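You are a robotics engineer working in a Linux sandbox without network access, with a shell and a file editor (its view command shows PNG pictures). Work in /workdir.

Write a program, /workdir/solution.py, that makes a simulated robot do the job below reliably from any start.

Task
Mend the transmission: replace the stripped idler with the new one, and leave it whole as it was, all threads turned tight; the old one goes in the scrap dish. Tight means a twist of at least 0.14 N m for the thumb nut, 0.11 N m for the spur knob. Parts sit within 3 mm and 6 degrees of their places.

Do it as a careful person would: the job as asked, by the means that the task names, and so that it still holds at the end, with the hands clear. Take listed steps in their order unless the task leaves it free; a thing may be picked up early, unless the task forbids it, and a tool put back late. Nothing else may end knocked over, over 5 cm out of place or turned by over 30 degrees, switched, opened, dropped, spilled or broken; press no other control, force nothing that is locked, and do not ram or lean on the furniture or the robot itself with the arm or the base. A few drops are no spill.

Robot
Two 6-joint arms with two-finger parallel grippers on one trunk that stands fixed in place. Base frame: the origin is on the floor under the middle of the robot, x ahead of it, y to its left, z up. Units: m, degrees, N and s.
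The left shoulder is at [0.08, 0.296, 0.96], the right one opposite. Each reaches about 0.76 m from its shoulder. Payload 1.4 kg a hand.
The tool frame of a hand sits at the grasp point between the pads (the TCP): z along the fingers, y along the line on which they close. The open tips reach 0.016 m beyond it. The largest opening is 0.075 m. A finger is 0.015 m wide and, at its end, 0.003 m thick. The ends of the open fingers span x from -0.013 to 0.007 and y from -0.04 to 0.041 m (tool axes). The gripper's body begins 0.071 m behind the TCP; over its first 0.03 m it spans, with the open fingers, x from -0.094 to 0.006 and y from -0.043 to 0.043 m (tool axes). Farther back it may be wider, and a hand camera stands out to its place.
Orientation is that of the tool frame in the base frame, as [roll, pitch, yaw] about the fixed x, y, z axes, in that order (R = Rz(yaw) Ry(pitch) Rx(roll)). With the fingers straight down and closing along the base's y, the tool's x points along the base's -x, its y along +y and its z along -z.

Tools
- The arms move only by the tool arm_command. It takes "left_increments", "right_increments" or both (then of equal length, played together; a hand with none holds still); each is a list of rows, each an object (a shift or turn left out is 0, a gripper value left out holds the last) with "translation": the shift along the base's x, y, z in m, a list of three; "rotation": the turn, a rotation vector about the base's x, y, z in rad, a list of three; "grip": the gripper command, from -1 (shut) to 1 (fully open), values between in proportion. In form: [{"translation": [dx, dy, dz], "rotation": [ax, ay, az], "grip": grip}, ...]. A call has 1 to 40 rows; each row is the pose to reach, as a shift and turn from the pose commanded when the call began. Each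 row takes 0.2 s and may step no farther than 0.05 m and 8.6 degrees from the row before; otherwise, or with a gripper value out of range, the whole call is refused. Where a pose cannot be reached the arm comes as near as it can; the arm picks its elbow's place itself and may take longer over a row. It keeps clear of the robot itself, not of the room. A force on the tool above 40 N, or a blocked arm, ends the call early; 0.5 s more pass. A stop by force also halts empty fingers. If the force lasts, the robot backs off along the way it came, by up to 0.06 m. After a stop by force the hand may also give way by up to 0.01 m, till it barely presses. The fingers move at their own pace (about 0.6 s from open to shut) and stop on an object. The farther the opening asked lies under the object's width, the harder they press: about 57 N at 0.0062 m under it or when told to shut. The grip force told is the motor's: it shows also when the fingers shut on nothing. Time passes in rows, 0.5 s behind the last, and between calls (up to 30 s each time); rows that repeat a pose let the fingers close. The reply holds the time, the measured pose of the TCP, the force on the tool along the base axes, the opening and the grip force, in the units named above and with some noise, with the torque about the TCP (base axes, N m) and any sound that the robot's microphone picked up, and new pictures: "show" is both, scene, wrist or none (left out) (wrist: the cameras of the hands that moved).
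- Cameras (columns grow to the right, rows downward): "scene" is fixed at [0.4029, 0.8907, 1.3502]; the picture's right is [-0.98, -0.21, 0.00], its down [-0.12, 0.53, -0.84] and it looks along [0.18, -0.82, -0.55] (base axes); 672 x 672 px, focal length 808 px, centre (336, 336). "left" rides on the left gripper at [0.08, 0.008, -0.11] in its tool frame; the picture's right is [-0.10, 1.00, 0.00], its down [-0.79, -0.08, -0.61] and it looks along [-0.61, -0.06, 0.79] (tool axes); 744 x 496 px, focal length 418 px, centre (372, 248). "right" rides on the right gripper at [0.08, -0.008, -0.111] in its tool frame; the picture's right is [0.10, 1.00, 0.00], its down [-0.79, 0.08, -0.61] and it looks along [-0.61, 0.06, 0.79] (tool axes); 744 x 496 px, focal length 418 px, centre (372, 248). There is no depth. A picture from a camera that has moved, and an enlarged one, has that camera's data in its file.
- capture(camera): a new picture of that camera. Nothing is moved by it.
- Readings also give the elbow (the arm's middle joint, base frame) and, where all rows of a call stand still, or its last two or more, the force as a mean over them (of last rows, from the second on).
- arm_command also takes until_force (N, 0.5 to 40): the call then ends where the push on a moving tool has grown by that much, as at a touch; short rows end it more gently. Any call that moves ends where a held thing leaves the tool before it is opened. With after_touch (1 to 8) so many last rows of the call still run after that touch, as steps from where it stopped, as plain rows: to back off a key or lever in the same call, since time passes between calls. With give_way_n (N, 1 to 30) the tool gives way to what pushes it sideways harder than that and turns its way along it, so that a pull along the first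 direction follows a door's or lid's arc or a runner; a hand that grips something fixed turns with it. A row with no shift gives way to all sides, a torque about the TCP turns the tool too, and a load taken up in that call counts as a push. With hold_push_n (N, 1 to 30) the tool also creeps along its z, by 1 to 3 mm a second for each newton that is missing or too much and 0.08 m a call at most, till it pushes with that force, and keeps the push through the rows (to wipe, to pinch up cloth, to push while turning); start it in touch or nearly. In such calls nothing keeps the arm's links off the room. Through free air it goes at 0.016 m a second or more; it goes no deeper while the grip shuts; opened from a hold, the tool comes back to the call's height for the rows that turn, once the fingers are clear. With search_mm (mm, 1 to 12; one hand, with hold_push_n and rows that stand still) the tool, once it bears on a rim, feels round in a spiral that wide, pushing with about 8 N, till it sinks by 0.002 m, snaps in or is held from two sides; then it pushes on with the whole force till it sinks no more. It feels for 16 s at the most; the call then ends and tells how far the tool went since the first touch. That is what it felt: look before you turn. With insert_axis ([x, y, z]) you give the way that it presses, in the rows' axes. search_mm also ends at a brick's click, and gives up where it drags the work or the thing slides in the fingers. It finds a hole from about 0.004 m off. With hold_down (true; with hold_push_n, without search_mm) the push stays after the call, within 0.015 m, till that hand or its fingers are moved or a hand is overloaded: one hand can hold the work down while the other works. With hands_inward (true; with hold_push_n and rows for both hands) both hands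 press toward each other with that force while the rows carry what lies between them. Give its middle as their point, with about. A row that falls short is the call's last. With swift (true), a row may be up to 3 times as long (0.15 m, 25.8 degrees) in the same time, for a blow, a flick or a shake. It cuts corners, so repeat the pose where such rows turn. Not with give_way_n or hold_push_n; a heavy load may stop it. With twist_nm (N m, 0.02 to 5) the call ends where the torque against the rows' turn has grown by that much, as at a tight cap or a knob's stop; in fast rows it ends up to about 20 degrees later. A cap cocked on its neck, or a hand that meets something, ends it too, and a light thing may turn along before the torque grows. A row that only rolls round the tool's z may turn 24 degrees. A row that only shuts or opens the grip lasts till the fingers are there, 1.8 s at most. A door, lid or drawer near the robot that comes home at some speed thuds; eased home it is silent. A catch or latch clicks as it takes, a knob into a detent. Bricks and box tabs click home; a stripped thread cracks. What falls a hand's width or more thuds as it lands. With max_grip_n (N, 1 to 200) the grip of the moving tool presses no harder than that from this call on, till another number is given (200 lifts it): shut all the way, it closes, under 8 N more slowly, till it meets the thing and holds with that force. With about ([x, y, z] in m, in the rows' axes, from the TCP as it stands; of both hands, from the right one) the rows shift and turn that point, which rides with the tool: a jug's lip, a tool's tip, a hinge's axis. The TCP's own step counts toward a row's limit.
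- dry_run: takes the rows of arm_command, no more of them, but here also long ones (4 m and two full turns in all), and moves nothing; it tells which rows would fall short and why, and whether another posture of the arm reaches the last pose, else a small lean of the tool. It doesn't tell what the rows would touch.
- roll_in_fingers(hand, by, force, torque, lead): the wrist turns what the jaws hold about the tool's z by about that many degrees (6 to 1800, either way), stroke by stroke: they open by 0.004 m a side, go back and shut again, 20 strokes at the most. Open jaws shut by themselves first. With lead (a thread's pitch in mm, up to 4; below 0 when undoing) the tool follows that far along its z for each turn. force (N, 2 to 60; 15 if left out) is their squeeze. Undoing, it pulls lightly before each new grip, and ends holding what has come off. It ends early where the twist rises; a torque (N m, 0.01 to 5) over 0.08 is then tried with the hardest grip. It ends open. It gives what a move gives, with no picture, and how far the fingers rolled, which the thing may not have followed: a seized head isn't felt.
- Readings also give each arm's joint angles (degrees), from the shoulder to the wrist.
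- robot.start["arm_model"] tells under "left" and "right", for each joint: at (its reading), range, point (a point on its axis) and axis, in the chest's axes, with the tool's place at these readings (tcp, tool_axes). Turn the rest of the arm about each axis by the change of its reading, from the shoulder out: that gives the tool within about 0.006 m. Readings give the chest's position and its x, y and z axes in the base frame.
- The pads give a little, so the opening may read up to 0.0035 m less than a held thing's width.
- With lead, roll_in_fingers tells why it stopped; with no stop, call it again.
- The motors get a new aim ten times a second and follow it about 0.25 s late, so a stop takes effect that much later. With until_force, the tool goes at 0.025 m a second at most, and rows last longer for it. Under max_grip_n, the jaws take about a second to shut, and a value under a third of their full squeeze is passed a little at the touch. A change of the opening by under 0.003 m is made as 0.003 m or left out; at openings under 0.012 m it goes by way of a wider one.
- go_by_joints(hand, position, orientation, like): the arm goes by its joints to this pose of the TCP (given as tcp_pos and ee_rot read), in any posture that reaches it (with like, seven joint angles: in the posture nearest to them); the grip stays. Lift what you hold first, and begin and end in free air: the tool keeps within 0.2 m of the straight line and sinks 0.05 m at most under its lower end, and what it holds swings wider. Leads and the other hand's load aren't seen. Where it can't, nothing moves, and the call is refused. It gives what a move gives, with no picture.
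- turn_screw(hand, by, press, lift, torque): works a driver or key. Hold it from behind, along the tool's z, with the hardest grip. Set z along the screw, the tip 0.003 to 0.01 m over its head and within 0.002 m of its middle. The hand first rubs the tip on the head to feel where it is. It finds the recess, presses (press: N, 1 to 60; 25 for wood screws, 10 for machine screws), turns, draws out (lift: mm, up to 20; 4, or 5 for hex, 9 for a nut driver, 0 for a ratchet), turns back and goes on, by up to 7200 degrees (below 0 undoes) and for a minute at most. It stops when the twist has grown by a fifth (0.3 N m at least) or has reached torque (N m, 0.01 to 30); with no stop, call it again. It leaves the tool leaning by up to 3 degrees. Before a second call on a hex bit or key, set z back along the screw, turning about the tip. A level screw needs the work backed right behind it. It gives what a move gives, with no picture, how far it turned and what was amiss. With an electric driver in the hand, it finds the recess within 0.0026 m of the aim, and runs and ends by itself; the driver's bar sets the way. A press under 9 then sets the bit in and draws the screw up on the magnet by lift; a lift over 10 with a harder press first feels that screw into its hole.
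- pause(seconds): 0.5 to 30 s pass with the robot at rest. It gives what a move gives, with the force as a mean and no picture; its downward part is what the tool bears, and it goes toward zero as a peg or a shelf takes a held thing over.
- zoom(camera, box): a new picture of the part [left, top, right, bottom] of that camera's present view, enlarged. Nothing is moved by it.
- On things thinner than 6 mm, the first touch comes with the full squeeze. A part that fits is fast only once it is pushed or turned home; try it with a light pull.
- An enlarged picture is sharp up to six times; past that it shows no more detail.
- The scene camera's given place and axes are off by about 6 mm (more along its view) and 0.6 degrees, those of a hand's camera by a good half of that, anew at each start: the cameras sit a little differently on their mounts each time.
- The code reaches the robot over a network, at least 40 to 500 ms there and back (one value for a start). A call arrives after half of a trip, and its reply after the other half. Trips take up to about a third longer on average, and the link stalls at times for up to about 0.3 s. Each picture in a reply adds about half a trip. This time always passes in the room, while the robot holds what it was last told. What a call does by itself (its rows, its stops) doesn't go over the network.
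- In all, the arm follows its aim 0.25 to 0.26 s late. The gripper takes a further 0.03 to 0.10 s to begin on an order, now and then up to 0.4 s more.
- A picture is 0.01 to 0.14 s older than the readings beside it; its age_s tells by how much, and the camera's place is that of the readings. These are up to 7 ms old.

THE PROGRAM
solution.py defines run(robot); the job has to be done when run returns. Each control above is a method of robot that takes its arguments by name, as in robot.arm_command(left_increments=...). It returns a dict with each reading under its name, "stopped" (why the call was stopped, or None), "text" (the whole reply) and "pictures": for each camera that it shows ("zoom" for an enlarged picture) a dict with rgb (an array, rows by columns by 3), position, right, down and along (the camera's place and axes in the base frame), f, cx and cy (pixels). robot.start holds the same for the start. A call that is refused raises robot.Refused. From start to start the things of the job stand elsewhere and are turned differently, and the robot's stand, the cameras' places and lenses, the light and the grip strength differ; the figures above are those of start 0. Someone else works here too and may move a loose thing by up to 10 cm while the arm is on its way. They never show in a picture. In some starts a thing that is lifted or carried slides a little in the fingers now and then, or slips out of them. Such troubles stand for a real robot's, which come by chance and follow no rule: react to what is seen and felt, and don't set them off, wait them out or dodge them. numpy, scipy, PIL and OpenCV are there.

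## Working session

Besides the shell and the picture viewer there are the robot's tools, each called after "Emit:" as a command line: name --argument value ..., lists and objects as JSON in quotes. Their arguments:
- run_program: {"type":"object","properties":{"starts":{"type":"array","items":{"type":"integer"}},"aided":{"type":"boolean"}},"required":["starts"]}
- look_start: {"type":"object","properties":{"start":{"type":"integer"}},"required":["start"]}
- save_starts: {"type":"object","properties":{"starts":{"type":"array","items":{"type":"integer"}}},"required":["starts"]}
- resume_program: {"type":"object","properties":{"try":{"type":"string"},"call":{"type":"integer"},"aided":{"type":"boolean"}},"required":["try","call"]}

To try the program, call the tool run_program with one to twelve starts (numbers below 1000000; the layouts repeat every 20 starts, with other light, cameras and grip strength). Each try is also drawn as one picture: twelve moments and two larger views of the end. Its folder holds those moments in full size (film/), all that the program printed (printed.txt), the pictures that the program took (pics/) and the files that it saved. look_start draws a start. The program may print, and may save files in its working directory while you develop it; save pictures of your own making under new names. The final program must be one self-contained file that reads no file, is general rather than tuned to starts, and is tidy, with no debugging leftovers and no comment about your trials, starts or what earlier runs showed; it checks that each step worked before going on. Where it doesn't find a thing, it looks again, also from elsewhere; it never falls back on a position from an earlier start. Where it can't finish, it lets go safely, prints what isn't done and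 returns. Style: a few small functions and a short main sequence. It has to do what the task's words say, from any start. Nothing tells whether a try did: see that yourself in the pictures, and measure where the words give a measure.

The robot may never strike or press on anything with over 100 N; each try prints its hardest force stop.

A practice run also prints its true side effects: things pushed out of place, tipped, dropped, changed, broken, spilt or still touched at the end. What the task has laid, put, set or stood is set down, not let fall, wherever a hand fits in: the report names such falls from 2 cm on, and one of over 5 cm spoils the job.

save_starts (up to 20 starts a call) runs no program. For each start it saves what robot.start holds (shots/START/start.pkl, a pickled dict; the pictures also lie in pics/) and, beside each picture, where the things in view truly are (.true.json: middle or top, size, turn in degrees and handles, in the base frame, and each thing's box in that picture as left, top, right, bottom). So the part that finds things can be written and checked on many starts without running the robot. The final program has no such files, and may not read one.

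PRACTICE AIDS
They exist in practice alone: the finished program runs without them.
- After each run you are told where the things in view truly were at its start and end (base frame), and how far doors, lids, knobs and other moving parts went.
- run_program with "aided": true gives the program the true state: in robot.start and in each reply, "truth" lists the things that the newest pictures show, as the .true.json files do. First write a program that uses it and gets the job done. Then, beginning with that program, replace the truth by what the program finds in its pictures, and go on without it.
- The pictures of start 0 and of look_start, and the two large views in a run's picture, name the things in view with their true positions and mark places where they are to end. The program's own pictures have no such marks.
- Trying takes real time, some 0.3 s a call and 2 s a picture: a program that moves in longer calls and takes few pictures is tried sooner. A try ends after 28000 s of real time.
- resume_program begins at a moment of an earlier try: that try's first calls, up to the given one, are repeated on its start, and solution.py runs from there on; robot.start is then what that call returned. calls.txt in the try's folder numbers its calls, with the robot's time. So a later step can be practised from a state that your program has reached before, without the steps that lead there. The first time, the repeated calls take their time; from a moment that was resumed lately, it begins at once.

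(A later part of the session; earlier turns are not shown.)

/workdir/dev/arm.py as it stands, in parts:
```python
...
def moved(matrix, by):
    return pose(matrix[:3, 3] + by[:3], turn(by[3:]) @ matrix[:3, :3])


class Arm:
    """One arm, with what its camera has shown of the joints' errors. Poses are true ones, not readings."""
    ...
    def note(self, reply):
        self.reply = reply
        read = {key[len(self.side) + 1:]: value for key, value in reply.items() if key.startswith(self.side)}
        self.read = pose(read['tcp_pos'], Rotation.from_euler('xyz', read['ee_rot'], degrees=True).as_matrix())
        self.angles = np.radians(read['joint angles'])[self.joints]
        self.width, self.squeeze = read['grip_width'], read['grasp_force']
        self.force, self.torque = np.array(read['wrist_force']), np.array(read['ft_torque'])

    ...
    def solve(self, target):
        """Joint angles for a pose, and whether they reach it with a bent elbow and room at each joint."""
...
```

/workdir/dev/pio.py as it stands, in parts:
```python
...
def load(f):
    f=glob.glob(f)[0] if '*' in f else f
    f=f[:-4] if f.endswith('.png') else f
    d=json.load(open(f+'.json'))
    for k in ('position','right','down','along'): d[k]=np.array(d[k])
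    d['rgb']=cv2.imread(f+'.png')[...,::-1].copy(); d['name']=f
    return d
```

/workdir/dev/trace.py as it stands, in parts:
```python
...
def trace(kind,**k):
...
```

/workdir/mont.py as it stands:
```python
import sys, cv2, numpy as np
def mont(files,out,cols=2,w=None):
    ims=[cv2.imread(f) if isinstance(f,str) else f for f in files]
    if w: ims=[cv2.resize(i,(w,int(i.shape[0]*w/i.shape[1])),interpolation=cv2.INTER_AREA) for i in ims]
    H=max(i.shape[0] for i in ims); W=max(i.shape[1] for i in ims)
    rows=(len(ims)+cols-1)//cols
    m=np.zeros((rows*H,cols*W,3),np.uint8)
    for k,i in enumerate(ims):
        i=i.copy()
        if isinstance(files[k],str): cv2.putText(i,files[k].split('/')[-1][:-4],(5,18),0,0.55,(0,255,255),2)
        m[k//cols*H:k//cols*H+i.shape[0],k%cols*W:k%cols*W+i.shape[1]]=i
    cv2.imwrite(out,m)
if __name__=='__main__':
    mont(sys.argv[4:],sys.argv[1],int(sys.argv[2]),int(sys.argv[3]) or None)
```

View /tmp/m1.png

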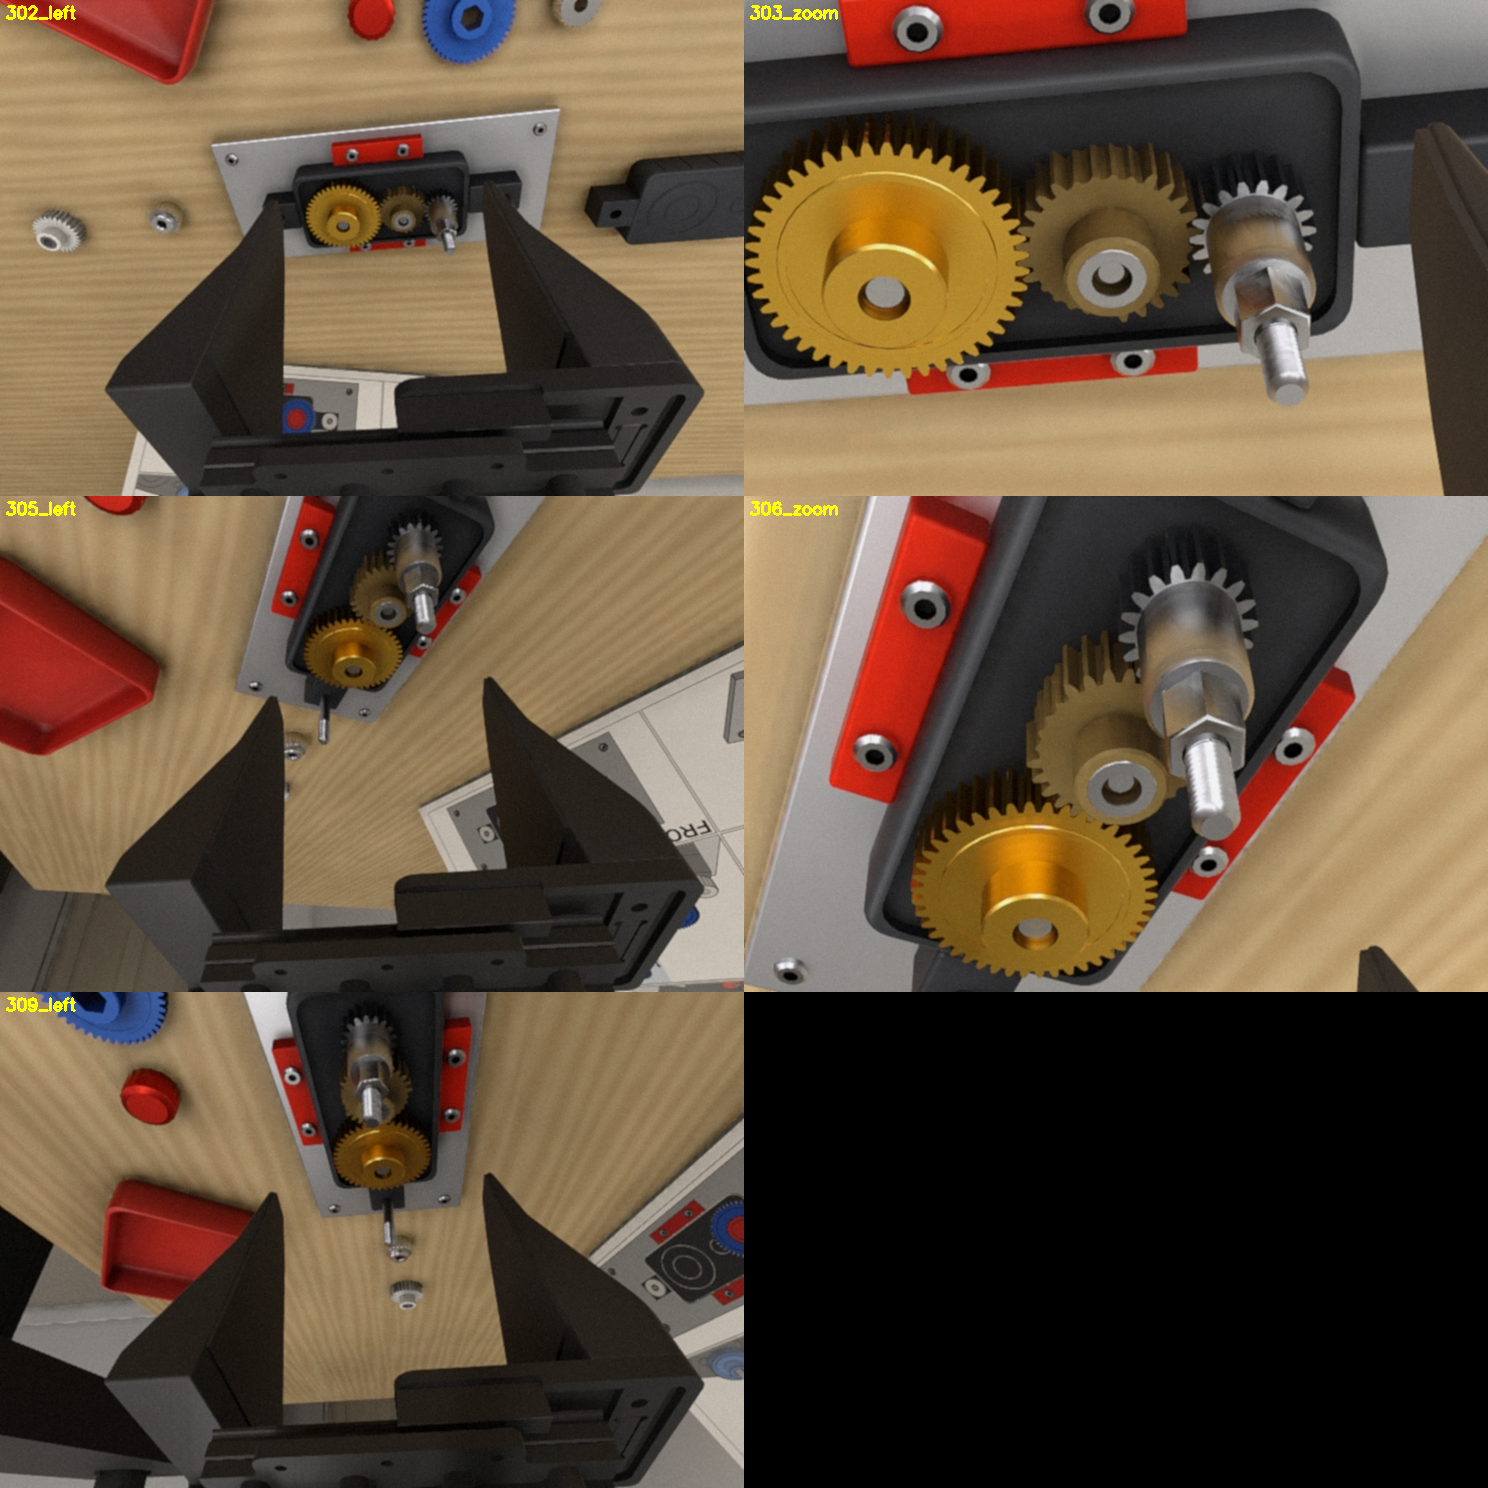

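View /tmp/m2.png

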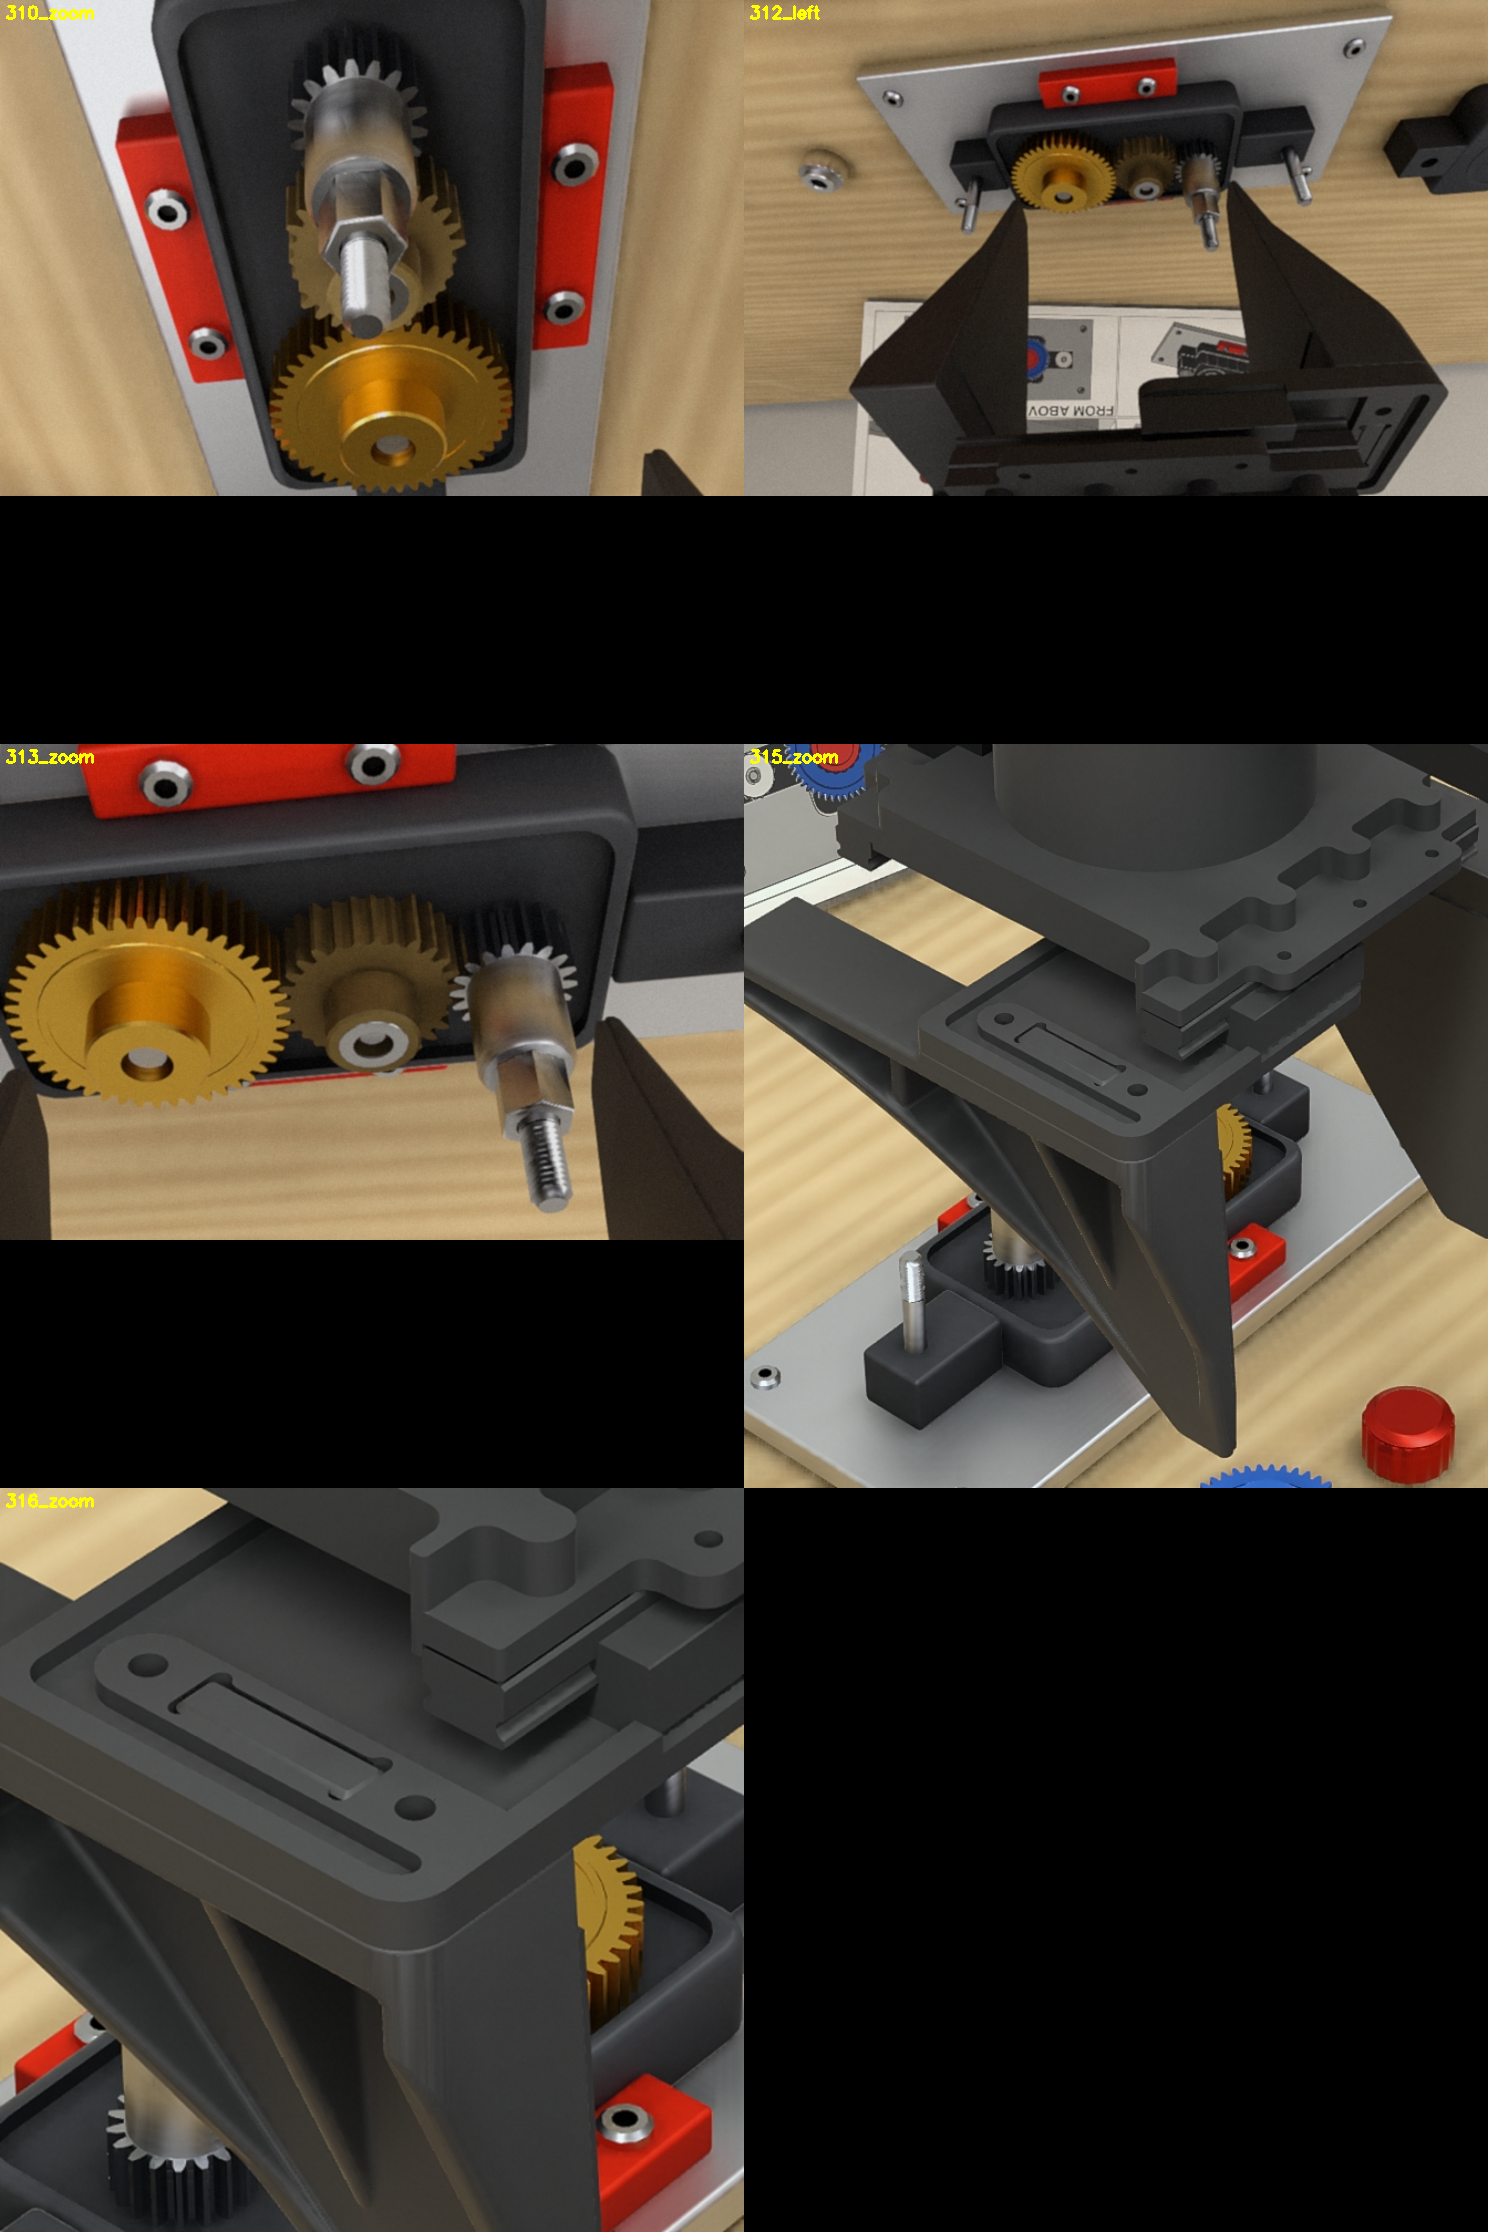

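```bash
cd /workdir; cd runs/008_start18/pics; python3 /workdir/mont.py /tmp/m1.png 3 620 018_zoom.png 089_left.png 091_zoom.png 097_zoom.png 102_zoom.png 108_zoom.png 111_zoom.png 113_zoom.png 118_zoom.png 129_zoom.png 186_zoom.png 191_zoom.png; python3 /workdir/mont.py /tmp/m2.png 3 620 183_left.png 195_left.png 275_left.png 280_left.png 288_left.png 289_left.png 290_left.png 292_zoom.png 299_left.png; python3 /workdir/mont.py /tmp/m3.png 2 672 103_zoom.png 276_zoom.png
```

```text
(no output)
```

View /tmp/m1.png

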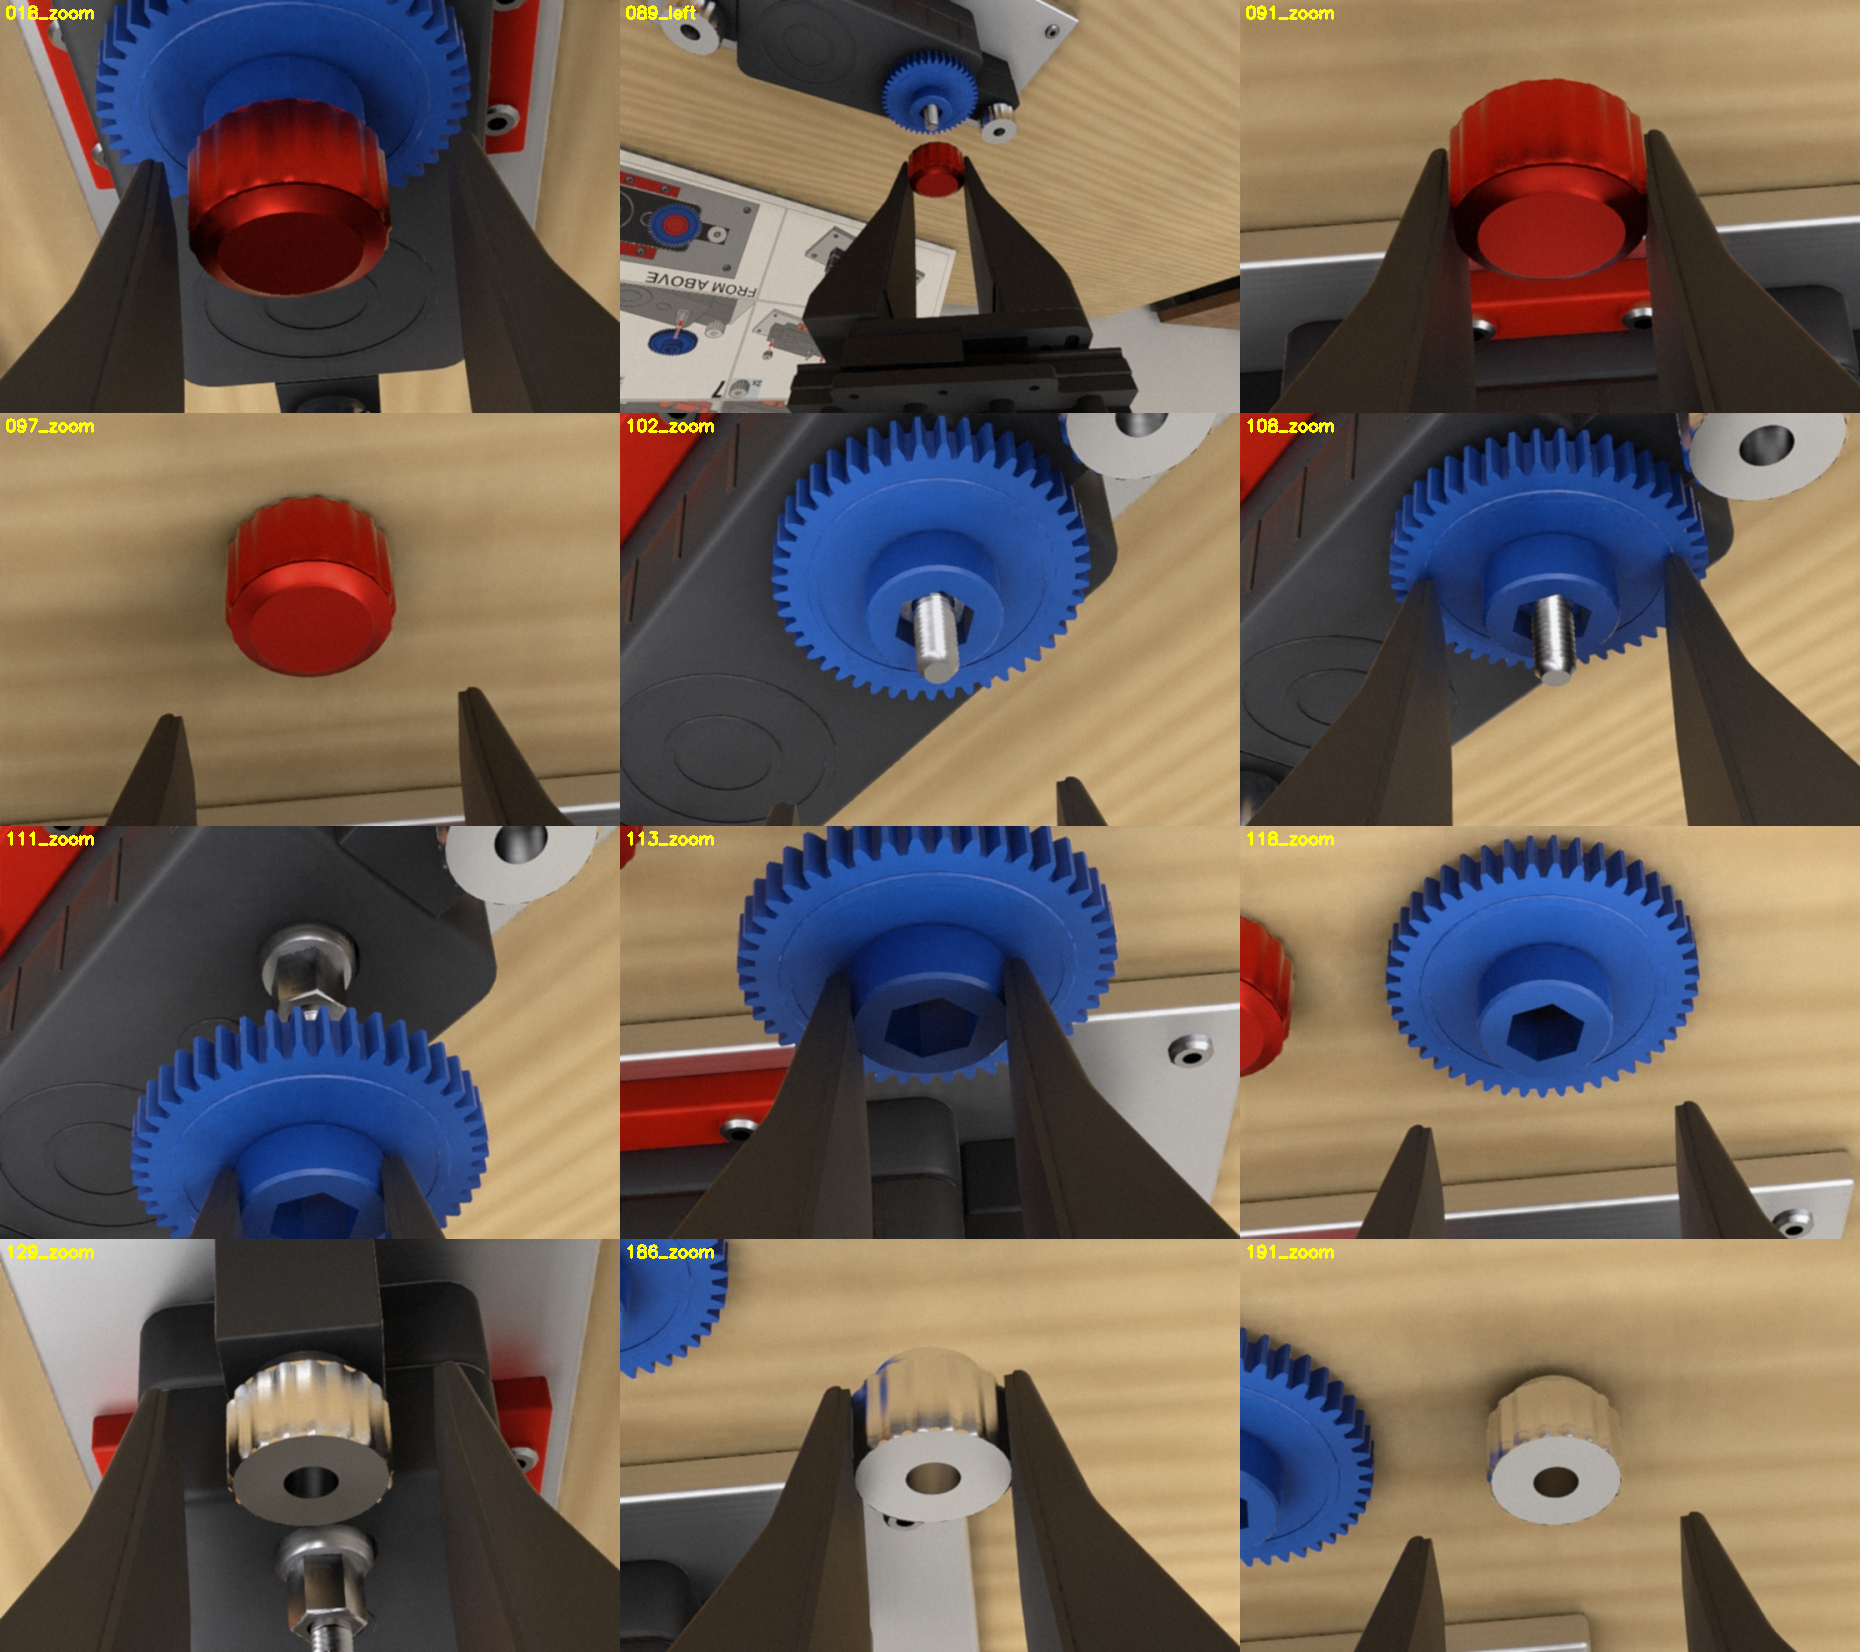

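View /tmp/m2.png

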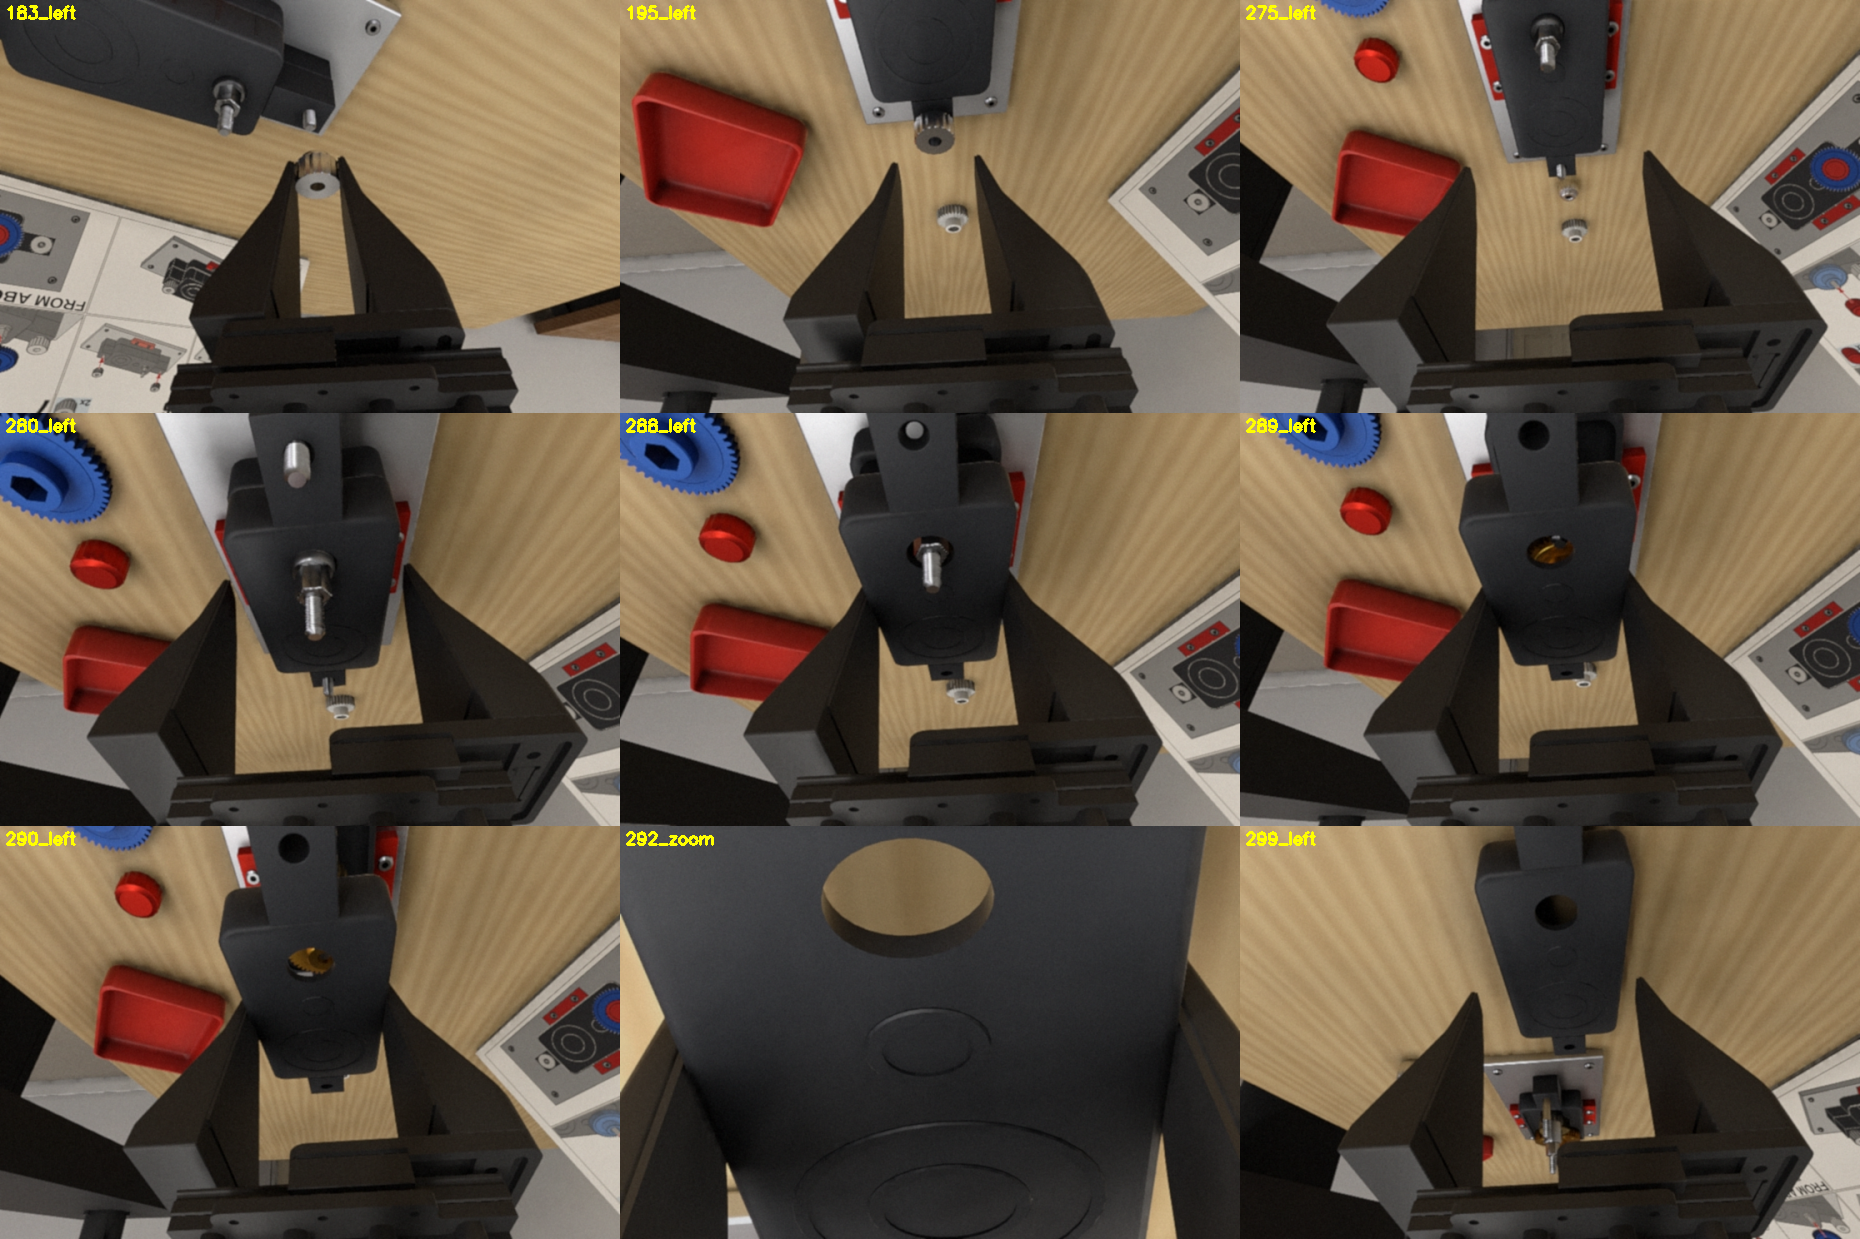

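```bash
cd /workdir; cat dev/dbg.py dev/pio.py dev/fitmodel.py; cat > dev/lagan.py <<'EOF'
import pickle,sys,types
exec(open('/workdir/dev/vis.py').read()); exec(open('/workdir/dev/arm.py').read())
np.set_printoptions(precision=2,suppress=True,linewidth=200)
TR,log=pickle.load(open('/workdir/runs/008_start18/trace.pkl','rb'))
start=pickle.load(open('/workdir/shots/18/start.pkl','rb'))
A=Arm(types.SimpleNamespace(start=start),'left')
print(np.degrees(A.limits).T)
cmd=A.read; qprev=None
for n,name,k,o in log:
    if name!='arm_command' or 'left_increments' not in k: continue
    r=k['left_increments'][-1]
    cmd=moved(cmd,np.r_[r['translation'],r['rotation']])
    A.note(o)
    qr=A.solve(A.read)[0]; qc=A.solve(cmd)[0]
    if qprev is not None and (n<16 or 76<n<108 or n>222):
        print(n,len(k['left_increments']),'dcmd',np.degrees(qc-qprev[0]),'dact',np.degrees(qr-qprev[1]),'lag',np.degrees(qc-qr))
    qprev=qc,qr
EOF
python3 dev/lagan.py
```

```text
from vis import *
def overlay(pic,view,solids,ground=WOOD,k=2,crop=None,allp=False):
    im=cv2.resize(pic.rgb[...,::-1],None,fx=k,fy=k,interpolation=cv2.INTER_CUBIC)
    im=(255*(im/255.)**0.7).astype(np.uint8)
    im[cv2.resize(pic.free,None,fx=k,fy=k)==0]//=np.uint8(2)
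    e=seen_edges(pic,view,solids,ground)
    if len(e):
        at,n,off,w=match(pic,view,e,3)
        for a,o,ww in zip(at,off,w):
            cv2.circle(im,tuple(np.round(((a+.5)*k-.5)*16).astype(int)),16,(0,255,0) if ww>.3 and abs(o)<1.5 else (255,0,255),-1,cv2.LINE_AA,4)
    if crop is not None: im=im[crop[1]*k:crop[3]*k,crop[0]*k:crop[2]*k]
    return im
import json,cv2,numpy as np,glob
def load(f):
    f=glob.glob(f)[0] if '*' in f else f
    f=f[:-4] if f.endswith('.png') else f
    d=json.load(open(f+'.json'))
    for k in ('position','right','down','along'): d[k]=np.array(d[k])
    d['rgb']=cv2.imread(f+'.png')[...,::-1].copy(); d['name']=f
    return d
import sys; sys.path.insert(0,'dev'); sys.path.insert(0,'.')
from pio import *; from vis import *; from dbg import *; from mont import mont
import time
from scipy.optimize import least_squares
np.set_printoptions(precision=2,suppress=True,linewidth=160)
M=dict(bz=8.5,cbz=8.5,lz=46,py=-2,phx=45.7,phy=103.7,pz=7.5,hy=-5,hhx=27,hhy=52.7,hr=6,lx=9.5,ly=80,cx=39.3,cy=-5,chy=26.5,cz=16,sx=35,sy=93,sz=10.7,sr=1.5,kx=34,ky=15,kz=18.7,nr=9.7,nz=61,nb=3,kr=11.6,ktz=75.5,kbz=64,hz=45.5,nlz=50)
def model(M):
    m=type('m',(),M)
    S=[block(0,m.py,m.phx,m.phy,0,m.pz,GREY,WOOD),block(0,m.hy,m.hhx,m.hhy,m.bz,m.hz,BLACK,radius=m.hr),block(0,0,m.lx,m.ly,m.bz,m.lz,BLACK),
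       block(0,m.cy,m.cx,m.chy,m.cbz,m.cz,RED)]
    for a in (1,-1):
        for b in (1,-1):
            S+=[disc(a*m.sx,m.py+b*m.sy,m.sr,m.sz-.1,m.sz,HOLE),disc(a*m.kx,m.cy+b*m.ky,m.sr,m.kz-.1,m.kz,HOLE)]
        S+=[disc(0,70*a,m.nr,m.nlz,m.nz,METAL),disc(0,70*a,m.nb,m.nz,m.nz+.02,HOLE)]
    S+=[disc(0,30,23,49,55,BLUE,sharp=False),disc(0,30,9,55,63,BLUE),disc(0,30,m.kr,m.kbz,m.ktz,RED)]
    return S
V=[('runs/005_start1/pics/001_zoom',(0.41,0.102)),('runs/005_start10/pics/001_zoom',(0.51,0.052)),('runs/005_start15/pics/001_zoom',(0.41,0.252)),('runs/005_start17/pics/001_zoom',(0.41,0.152)),('runs/002_start2/pics/008_zoom',(0.51,0.102))]
V+=[(f'runs/004_start3/pics/00{k}_zoom',(0.51,0.202)) for k in (2,4,7,9)]
V+=[(f'runs/003_start9/pics/00{k}_left',(0.41,0.202)) for k in (1,4,5,8)]
pics=[Picture(load(f)) for f,_ in V]
G=[inv(p.pose)@pose((*c,0.74)) for p,(f,c) in zip(pics,V)]
S=model(M); views=[]
for p,g in zip(pics,G):
    t=time.time(); v,q=fit(p,S,g,np.array([0,0,.04]),(0.01,0.05),64); views.append(v)
    E=p.pose@v; print(round(q,2),round(time.time()-t,2),np.degrees(turn_of(E)))
names=list(M)
for it in range(8):
    S=model(M); rows=[];rhs=[];W=[]
    for i,(p,v) in enumerate(zip(pics,views)):
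        e=seen_edges(p,v,S,WOOD); at,n,off,w=match(p,v,e,6 if it<4 else 3)
        pts=apply(v,e[:,:3]); rate=np.c_[n,-(n*pts[:,:2]).sum(1)/pts[:,2]]*(p.f/pts[:,2:])
        J=np.zeros((len(e),len(names)+6*len(pics)))
        J[:,len(names)+6*i:len(names)+6*i+6]=np.c_[rate,np.cross(pts-v[:3,3],rate)]*1e-3
        eye=inv(v)[:3,3]; sp=np.clip(5*norm(eye)/p.f,.6e-3,3e-3)
        base=[s.edges(eye,sp) for s in S if s.sharp]; B=np.vstack(base)
        from scipy.spatial import cKDTree
        idx=cKDTree(B).query(e[:,:6])[1]
        for j,k in enumerate(names):
            M2=dict(M);M2[k]+=1e-4
            b2=[s.edges(eye,sp) for s in model(M2) if s.sharp]
            D=np.vstack([(y-x)[:,:3]/1e-4 if x.shape==y.shape else x[:,:3]*0 for x,y in zip(base,b2)])
            D[norm(D,axis=1)>5e-3*30]=0
            J[:,j]=((D[idx]@v[:3,:3].T)*rate).sum(1)
        rows.append(J);rhs.append(off);W.append(w)
    J=np.vstack(rows);r=np.concatenate(rhs);w=np.concatenate(W)
    reg=np.r_[np.full(len(names),1.),np.full(6*len(pics),1e-3)]; reg[names.index('nz')]=1e4
    x=np.zeros(J.shape[1])
    for sc in (4,2,1.5,1):
        t=w/(1+((r-J@x)/sc)**2)**2
        x=np.linalg.solve(J.T*t@J+np.diag(reg),J.T@(t*r))
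    for j,k in enumerate(names): M[k]+=x[j]
    for i in range(len(pics)):
        s=x[len(names)+6*i:][:6]*1e-3;c=views[i][:3,3]
        views[i]=pose(c+s[:3],turn(s[3:]))@pose(-c)@views[i]
    print(np.median(abs(r-J@x)))
print({k:round(float(v),2) for k,v in M.items()})
for p,v,(f,c) in zip(pics,views,V): E=p.pose@v; print(np.degrees(turn_of(E)),(apply(E,[0,0,.05])-(*c,.79))*1e3)
S=model(M)
mont([overlay(pics[2],views[2],S,k=2,crop=(100,150,540,620)),overlay(pics[6],views[6],S,k=2,crop=(250,80,744,420))],'pics/m.png',2)
[[-148.  -88.    2.  -88.    2. -118.]
 [ 173.  118.  175.   88.  178.  118.]]
4 3 dcmd [  0.64  -6.9   24.78 -28.14  -4.1  -18.87] dact [  0.61  -6.27  24.1  -28.29  -3.9  -18.92] lag [ 0.12 -0.53  0.61 -0.27 -0.11  0.03]
6 7 dcmd [-10.22  11.62 -15.52  14.16 -20.9  -58.37] dact [ -9.97  10.94 -14.95  13.99 -21.05 -58.39] lag [-0.14  0.15  0.03 -0.1   0.05  0.05]
8 4 dcmd [  1.84   6.72 -10.25  12.31   2.69 -20.35] dact [  1.52   6.46  -9.83  11.86   2.42 -20.31] lag [ 0.18  0.42 -0.39  0.34  0.32  0.01]
10 1 dcmd [ 0.44  2.97  2.65 -5.63  0.12  0.16] dact [ 0.39  3.14  2.16 -5.15  0.08  0.13] lag [ 0.24  0.25  0.1  -0.14  0.36  0.04]
11 1 dcmd [ 0.07  0.04  0.38 -0.44  0.    0.07] dact [ 0.13  0.05  0.28 -0.42  0.01 -0.03] lag [ 0.17  0.23  0.2  -0.17  0.35  0.15]
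12 1 dcmd [-0.04 -0.05  0.23 -0.17 -0.   -0.04] dact [ 0.02 -0.03  0.07 -0.05  0.    0.02] lag [ 0.12  0.21  0.36 -0.29  0.35  0.09]
14 1 dcmd [-0.06  0.15  0.12 -0.25 -0.   -0.06] dact [ 0.02  0.09  0.25 -0.34  0.    0.02] lag [ 0.04  0.27  0.23 -0.19  0.35  0.01]
78 2 dcmd [-0.24  4.15  3.82 -7.98 -0.04 -0.07] dact [-0.11  3.91  3.58 -7.75  0.01  0.23] lag [-0.35  0.52 -0.03 -0.   -0.32 -0.26]
79 1 dcmd [-0.19  0.16  0.44 -0.56 -0.05 -0.19] dact [-0.34  0.07  0.47 -0.51 -0.04 -0.14] lag [-0.2   0.6  -0.05 -0.06 -0.33 -0.31]
80 1 dcmd [ 0.09  0.09  0.1  -0.2   0.02  0.09] dact [ 0.1   0.08 -0.03  0.02  0.08  0.08] lag [-0.21  0.62  0.07 -0.28 -0.39 -0.3 ]
82 1 dcmd [-0. -0.  0. -0. -0.  0.] dact [-0.13 -0.22  0.29 -0.43 -0.18 -0.05] lag [-0.08  0.84 -0.22  0.16 -0.21 -0.26]
83 6 dcmd [ 0.1  -4.23 -4.44  8.65  0.03  0.1 ] dact [ 0.08 -2.77 -4.64  8.74 -0.1  -0.09] lag [-0.06 -0.62 -0.02  0.07 -0.08 -0.07]
85 11 dcmd [  1.6  -12.57  35.14 -26.14  15.14  44.34] dact [  1.52 -13.46  35.02 -26.14  14.94  44.27] lag [0.02 0.27 0.09 0.07 0.12 0.  ]
87 1 dcmd [ 0.    5.    1.58 -6.58 -0.    0.  ] dact [ 0.06  5.11  1.66 -6.36  0.03 -0.02] lag [-0.04  0.16  0.01 -0.15  0.1   0.02]
88 3 dcmd [-0.    1.86  0.39 -2.25  0.   -0.  ] dact [ 0.05  1.11  0.05 -1.35  0.04  0.03] lag [-0.09  0.91  0.35 -1.05  0.05 -0.01]
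89 2 dcmd [-0.   -6.86 -1.97  8.83 -0.   -0.  ] dact [ 0.02 -5.73 -1.17  7.31  0.04  0.04] lag [-0.1  -0.22 -0.44  0.46  0.01 -0.05]
92 2 dcmd [  0.   -11.08  -8.33  19.41   0.     0.  ] dact [  0.18 -10.72  -8.66  19.57  -0.04  -0.01] lag [-0.28 -0.58 -0.12  0.3   0.04 -0.04]
93 12 dcmd [ -8.35  30.95 -35.13  23.53 -23.21 -97.72] dact [ -8.54  29.95 -34.93  23.7  -23.12 -97.68] lag [-0.1   0.42 -0.32  0.13 -0.05 -0.07]
95 1 dcmd [-0.07  2.59  2.94 -5.44  0.05 -0.13] dact [-0.16  2.82  2.44 -5.02 -0.   -0.13] lag [-0.01  0.2   0.19 -0.29 -0.   -0.07]
96 1 dcmd [-0.01  0.1   0.26 -0.35  0.   -0.01] dact [ 0.03  0.06  0.12 -0.3   0.    0.06] lag [-0.05  0.24  0.33 -0.34 -0.   -0.14]
97 1 dcmd [-0.03 -0.02  0.28 -0.25  0.   -0.04] dact [ 0.   -0.06  0.27 -0.29  0.   -0.07] lag [-0.09  0.27  0.34 -0.3  -0.01 -0.11]
99 1 dcmd [-0.03  0.01  0.17 -0.16  0.   -0.04] dact [-0.08 -0.    0.34 -0.24 -0.   -0.02] lag [-0.04  0.28  0.16 -0.23 -0.   -0.13]
101 17 dcmd [  4.45  -7.78   9.94 -18.29  31.42 122.65] dact [  4.43  -6.45  11.75 -21.75  31.12 122.36] lag [-0.03 -1.05 -1.65  3.24  0.29  0.16]
102 18 dcmd [  -4.37    7.7   -10.66   19.06  -31.44 -122.64] dact [  -4.22    6.4   -12.19   22.15  -31.22 -122.42] lag [-0.18  0.25 -0.12  0.15  0.08 -0.06]
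103 1 dcmd [-0.17  0.05  0.18 -0.16  0.   -0.18] dact [-0.26  0.06  0.07 -0.01 -0.   -0.1 ] lag [-0.1   0.23 -0.02 -0.    0.08 -0.15]
104 17 dcmd [  4.55  -7.79  10.45 -18.84  31.44 122.82] dact [  4.4   -6.66  11.84 -21.52  31.09 122.76] lag [ 0.05 -0.89 -1.41  2.67  0.43 -0.08]
105 18 dcmd [  -4.38    7.71  -10.65   19.06  -31.44 -122.64] dact [  -4.44    6.56  -11.78   21.43  -31.09 -122.66] lag [ 0.12  0.25 -0.28  0.31  0.08 -0.06]
106 17 dcmd [  4.38  -7.74  10.62 -18.99  31.44 122.64] dact [  4.39  -6.67  11.74 -21.36  31.16 122.41] lag [ 0.1  -0.83 -1.4   2.68  0.36  0.17]
107 18 dcmd [  -4.38    7.71  -10.66   19.06  -31.44 -122.64] dact [  -4.02    6.74  -12.04   21.98  -30.97 -122.47] lag [-0.25  0.14 -0.02 -0.24 -0.12  0.  ]
223 2 dcmd [ 0.   -7.05 -1.86  8.91  0.    0.  ] dact [ 0.02 -6.41 -1.13  7.99  0.31 -0.19] lag [-0.01 -0.32 -0.53  0.53 -0.51  0.13]
226 3 dcmd [ -0.   -11.9   -8.67  20.57  -0.    -0.  ] dact [  0.07 -11.96  -8.57  20.73   0.05   0.06] lag [-0.08 -0.26 -0.62  0.36 -0.56  0.07]
227 12 dcmd [ 19.34  30.1  -38.71  24.5  -16.72 -70.49] dact [ 19.17  29.69 -38.86  24.44 -17.27 -70.34] lag [ 0.09  0.15 -0.46  0.42 -0.01 -0.09]
230 2 dcmd [  0.14   7.21   6.56 -13.54  -0.09   0.17] dact [  0.09   7.11   6.38 -13.4    0.08   0.05] lag [ 0.15  0.25 -0.28  0.28 -0.18  0.04]
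231 1 dcmd [ 0.19  0.01  0.12 -0.19  0.01  0.2 ] dact [ 0.17 -0.    0.16 -0.19  0.    0.07] lag [ 0.17  0.26 -0.32  0.28 -0.18  0.16]
233 1 dcmd [ 0.21 -0.18 -0.13  0.24  0.01  0.23] dact [ 0.27  0.06 -0.11  0.16 -0.03  0.21] lag [ 0.12  0.02 -0.35  0.36 -0.14  0.18]
234 1 dcmd [-0.01 -0.1  -0.29  0.39 -0.   -0.01] dact [ 0.01 -0.04 -0.07  0.1   0.    0.01] lag [ 0.09 -0.04 -0.57  0.65 -0.14  0.15]
235 1 dcmd [-0.02 -0.07 -0.23  0.31 -0.   -0.02] dact [-0.05 -0.   -0.18  0.27 -0.02  0.02] lag [ 0.12 -0.11 -0.62  0.69 -0.12  0.12]
236 1 dcmd [ 0.01 -0.01 -0.19  0.2   0.    0.01] dact [ 0.02 -0.08 -0.07  0.35 -0.04 -0.05] lag [ 0.12 -0.05 -0.74  0.53 -0.08  0.18]
237 1 dcmd [-0.02  0.18 -0.38  0.2  -0.   -0.02] dact [-0.03  0.12 -0.53  0.22  0.04  0.03] lag [ 0.13  0.02 -0.58  0.52 -0.12  0.12]
238 1 dcmd [ 0.03 -0.05  0.31 -0.26  0.    0.03] dact [ 0.06 -0.02  0.01 -0.01  0.    0.06] lag [ 0.1  -0.02 -0.29  0.26 -0.12  0.09]
239 1 dcmd [-0.  0. -0.  0. -0. -0.] dact [ 0.02 -0.02  0.08 -0.18  0.02  0.05] lag [ 0.08  0.   -0.37  0.44 -0.15  0.04]
240 3 dcmd [-0.12 -2.   -1.09  3.39  0.13 -0.33] dact [-0.07 -1.53 -0.64  2.37 -0.03 -0.32] lag [ 0.04 -0.47 -0.82  1.46  0.02  0.02]
241 3 dcmd [-0.   -1.91 -1.79  3.7  -0.   -0.  ] dact [-0.03 -1.95 -1.63  4.27 -0.03 -0.07] lag [ 0.07 -0.43 -0.98  0.89  0.05  0.09]
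242 4 dcmd [-0.   -2.03 -2.75  4.78 -0.   -0.  ] dact [ 0.02 -2.1  -2.71  4.93  0.08 -0.01] lag [ 0.05 -0.36 -1.02  0.74 -0.03  0.11]
243 9 dcmd [-28.49  14.87 -11.85   7.2    0.61 -30.23] dact [-28.47  14.42 -12.81   7.96   0.63 -30.08] lag [ 0.02  0.09 -0.06 -0.01 -0.04 -0.03]
245 1 dcmd [ 0.    2.56  1.65 -4.21  0.    0.  ] dact [ 0.08  2.67  1.72 -4.21  0.05  0.02] lag [-0.05 -0.02 -0.13 -0.01 -0.1  -0.05]
246 1 dcmd [-0.01  0.13 -0.38  0.26  0.   -0.01] dact [-0.1  -0.    0.02  0.12 -0.06 -0.05] lag [ 0.04  0.11 -0.53  0.13 -0.03 -0.01]
247 1 dcmd [ 0.05  0.22 -0.56  0.33 -0.01  0.05] dact [ 0.05  0.16 -0.5   0.13  0.04  0.03] lag [ 0.03  0.17 -0.59  0.32 -0.08  0.  ]
248 3 dcmd [-0.03  0.63  1.35 -1.97  0.   -0.04] dact [ 0.05  0.41  0.53 -1.22  0.02 -0.04] lag [-0.06  0.4   0.23 -0.42 -0.09  0.01]
249 2 dcmd [ 0.   -3.54 -2.06  5.6   0.    0.  ] dact [-0.03 -3.04 -0.68  4.3  -0.04  0.06] lag [-0.03 -0.1  -1.15  0.87 -0.06 -0.05]
252 2 dcmd [ 0.   -4.99 -8.95 13.94  0.    0.  ] dact [-0.08 -5.16 -8.69 13.58  0.03 -0.08] lag [ 0.05  0.07 -1.4   1.23 -0.08  0.03]
253 13 dcmd [ 31.4  -12.35  21.06 -15.02  19.01 122.46] dact [ 31.38 -12.54  20.19 -14.28  18.65 122.3 ] lag [ 0.07  0.27 -0.54  0.49  0.28  0.18]
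256 9 dcmd [ -2.63   0.06   9.14 -22.66 -14.94 -60.85] dact [ -2.4   -0.03   9.04 -22.56 -14.49 -60.43] lag [-0.16  0.36 -0.44  0.39 -0.17 -0.24]
259 5 dcmd [ -0.63   4.14  -7.25  12.78  -4.71 -31.74] dact [ -0.69   4.08  -7.04  12.66  -4.67 -31.84] lag [-0.09  0.42 -0.65  0.51 -0.21 -0.14]
262 12 dcmd [  4.05  -9.05  18.2  -24.78  24.57  92.55] dact [  3.87  -8.3   17.96 -25.08  24.25  92.28] lag [ 0.08 -0.34 -0.41  0.81  0.11  0.13]
265 7 dcmd [-26.86 -30.39   5.6   44.21  -4.91 -26.02] dact [-26.84 -30.67   5.74  44.75  -4.93 -26.25] lag [ 0.07 -0.06 -0.55  0.27  0.13  0.36]
```

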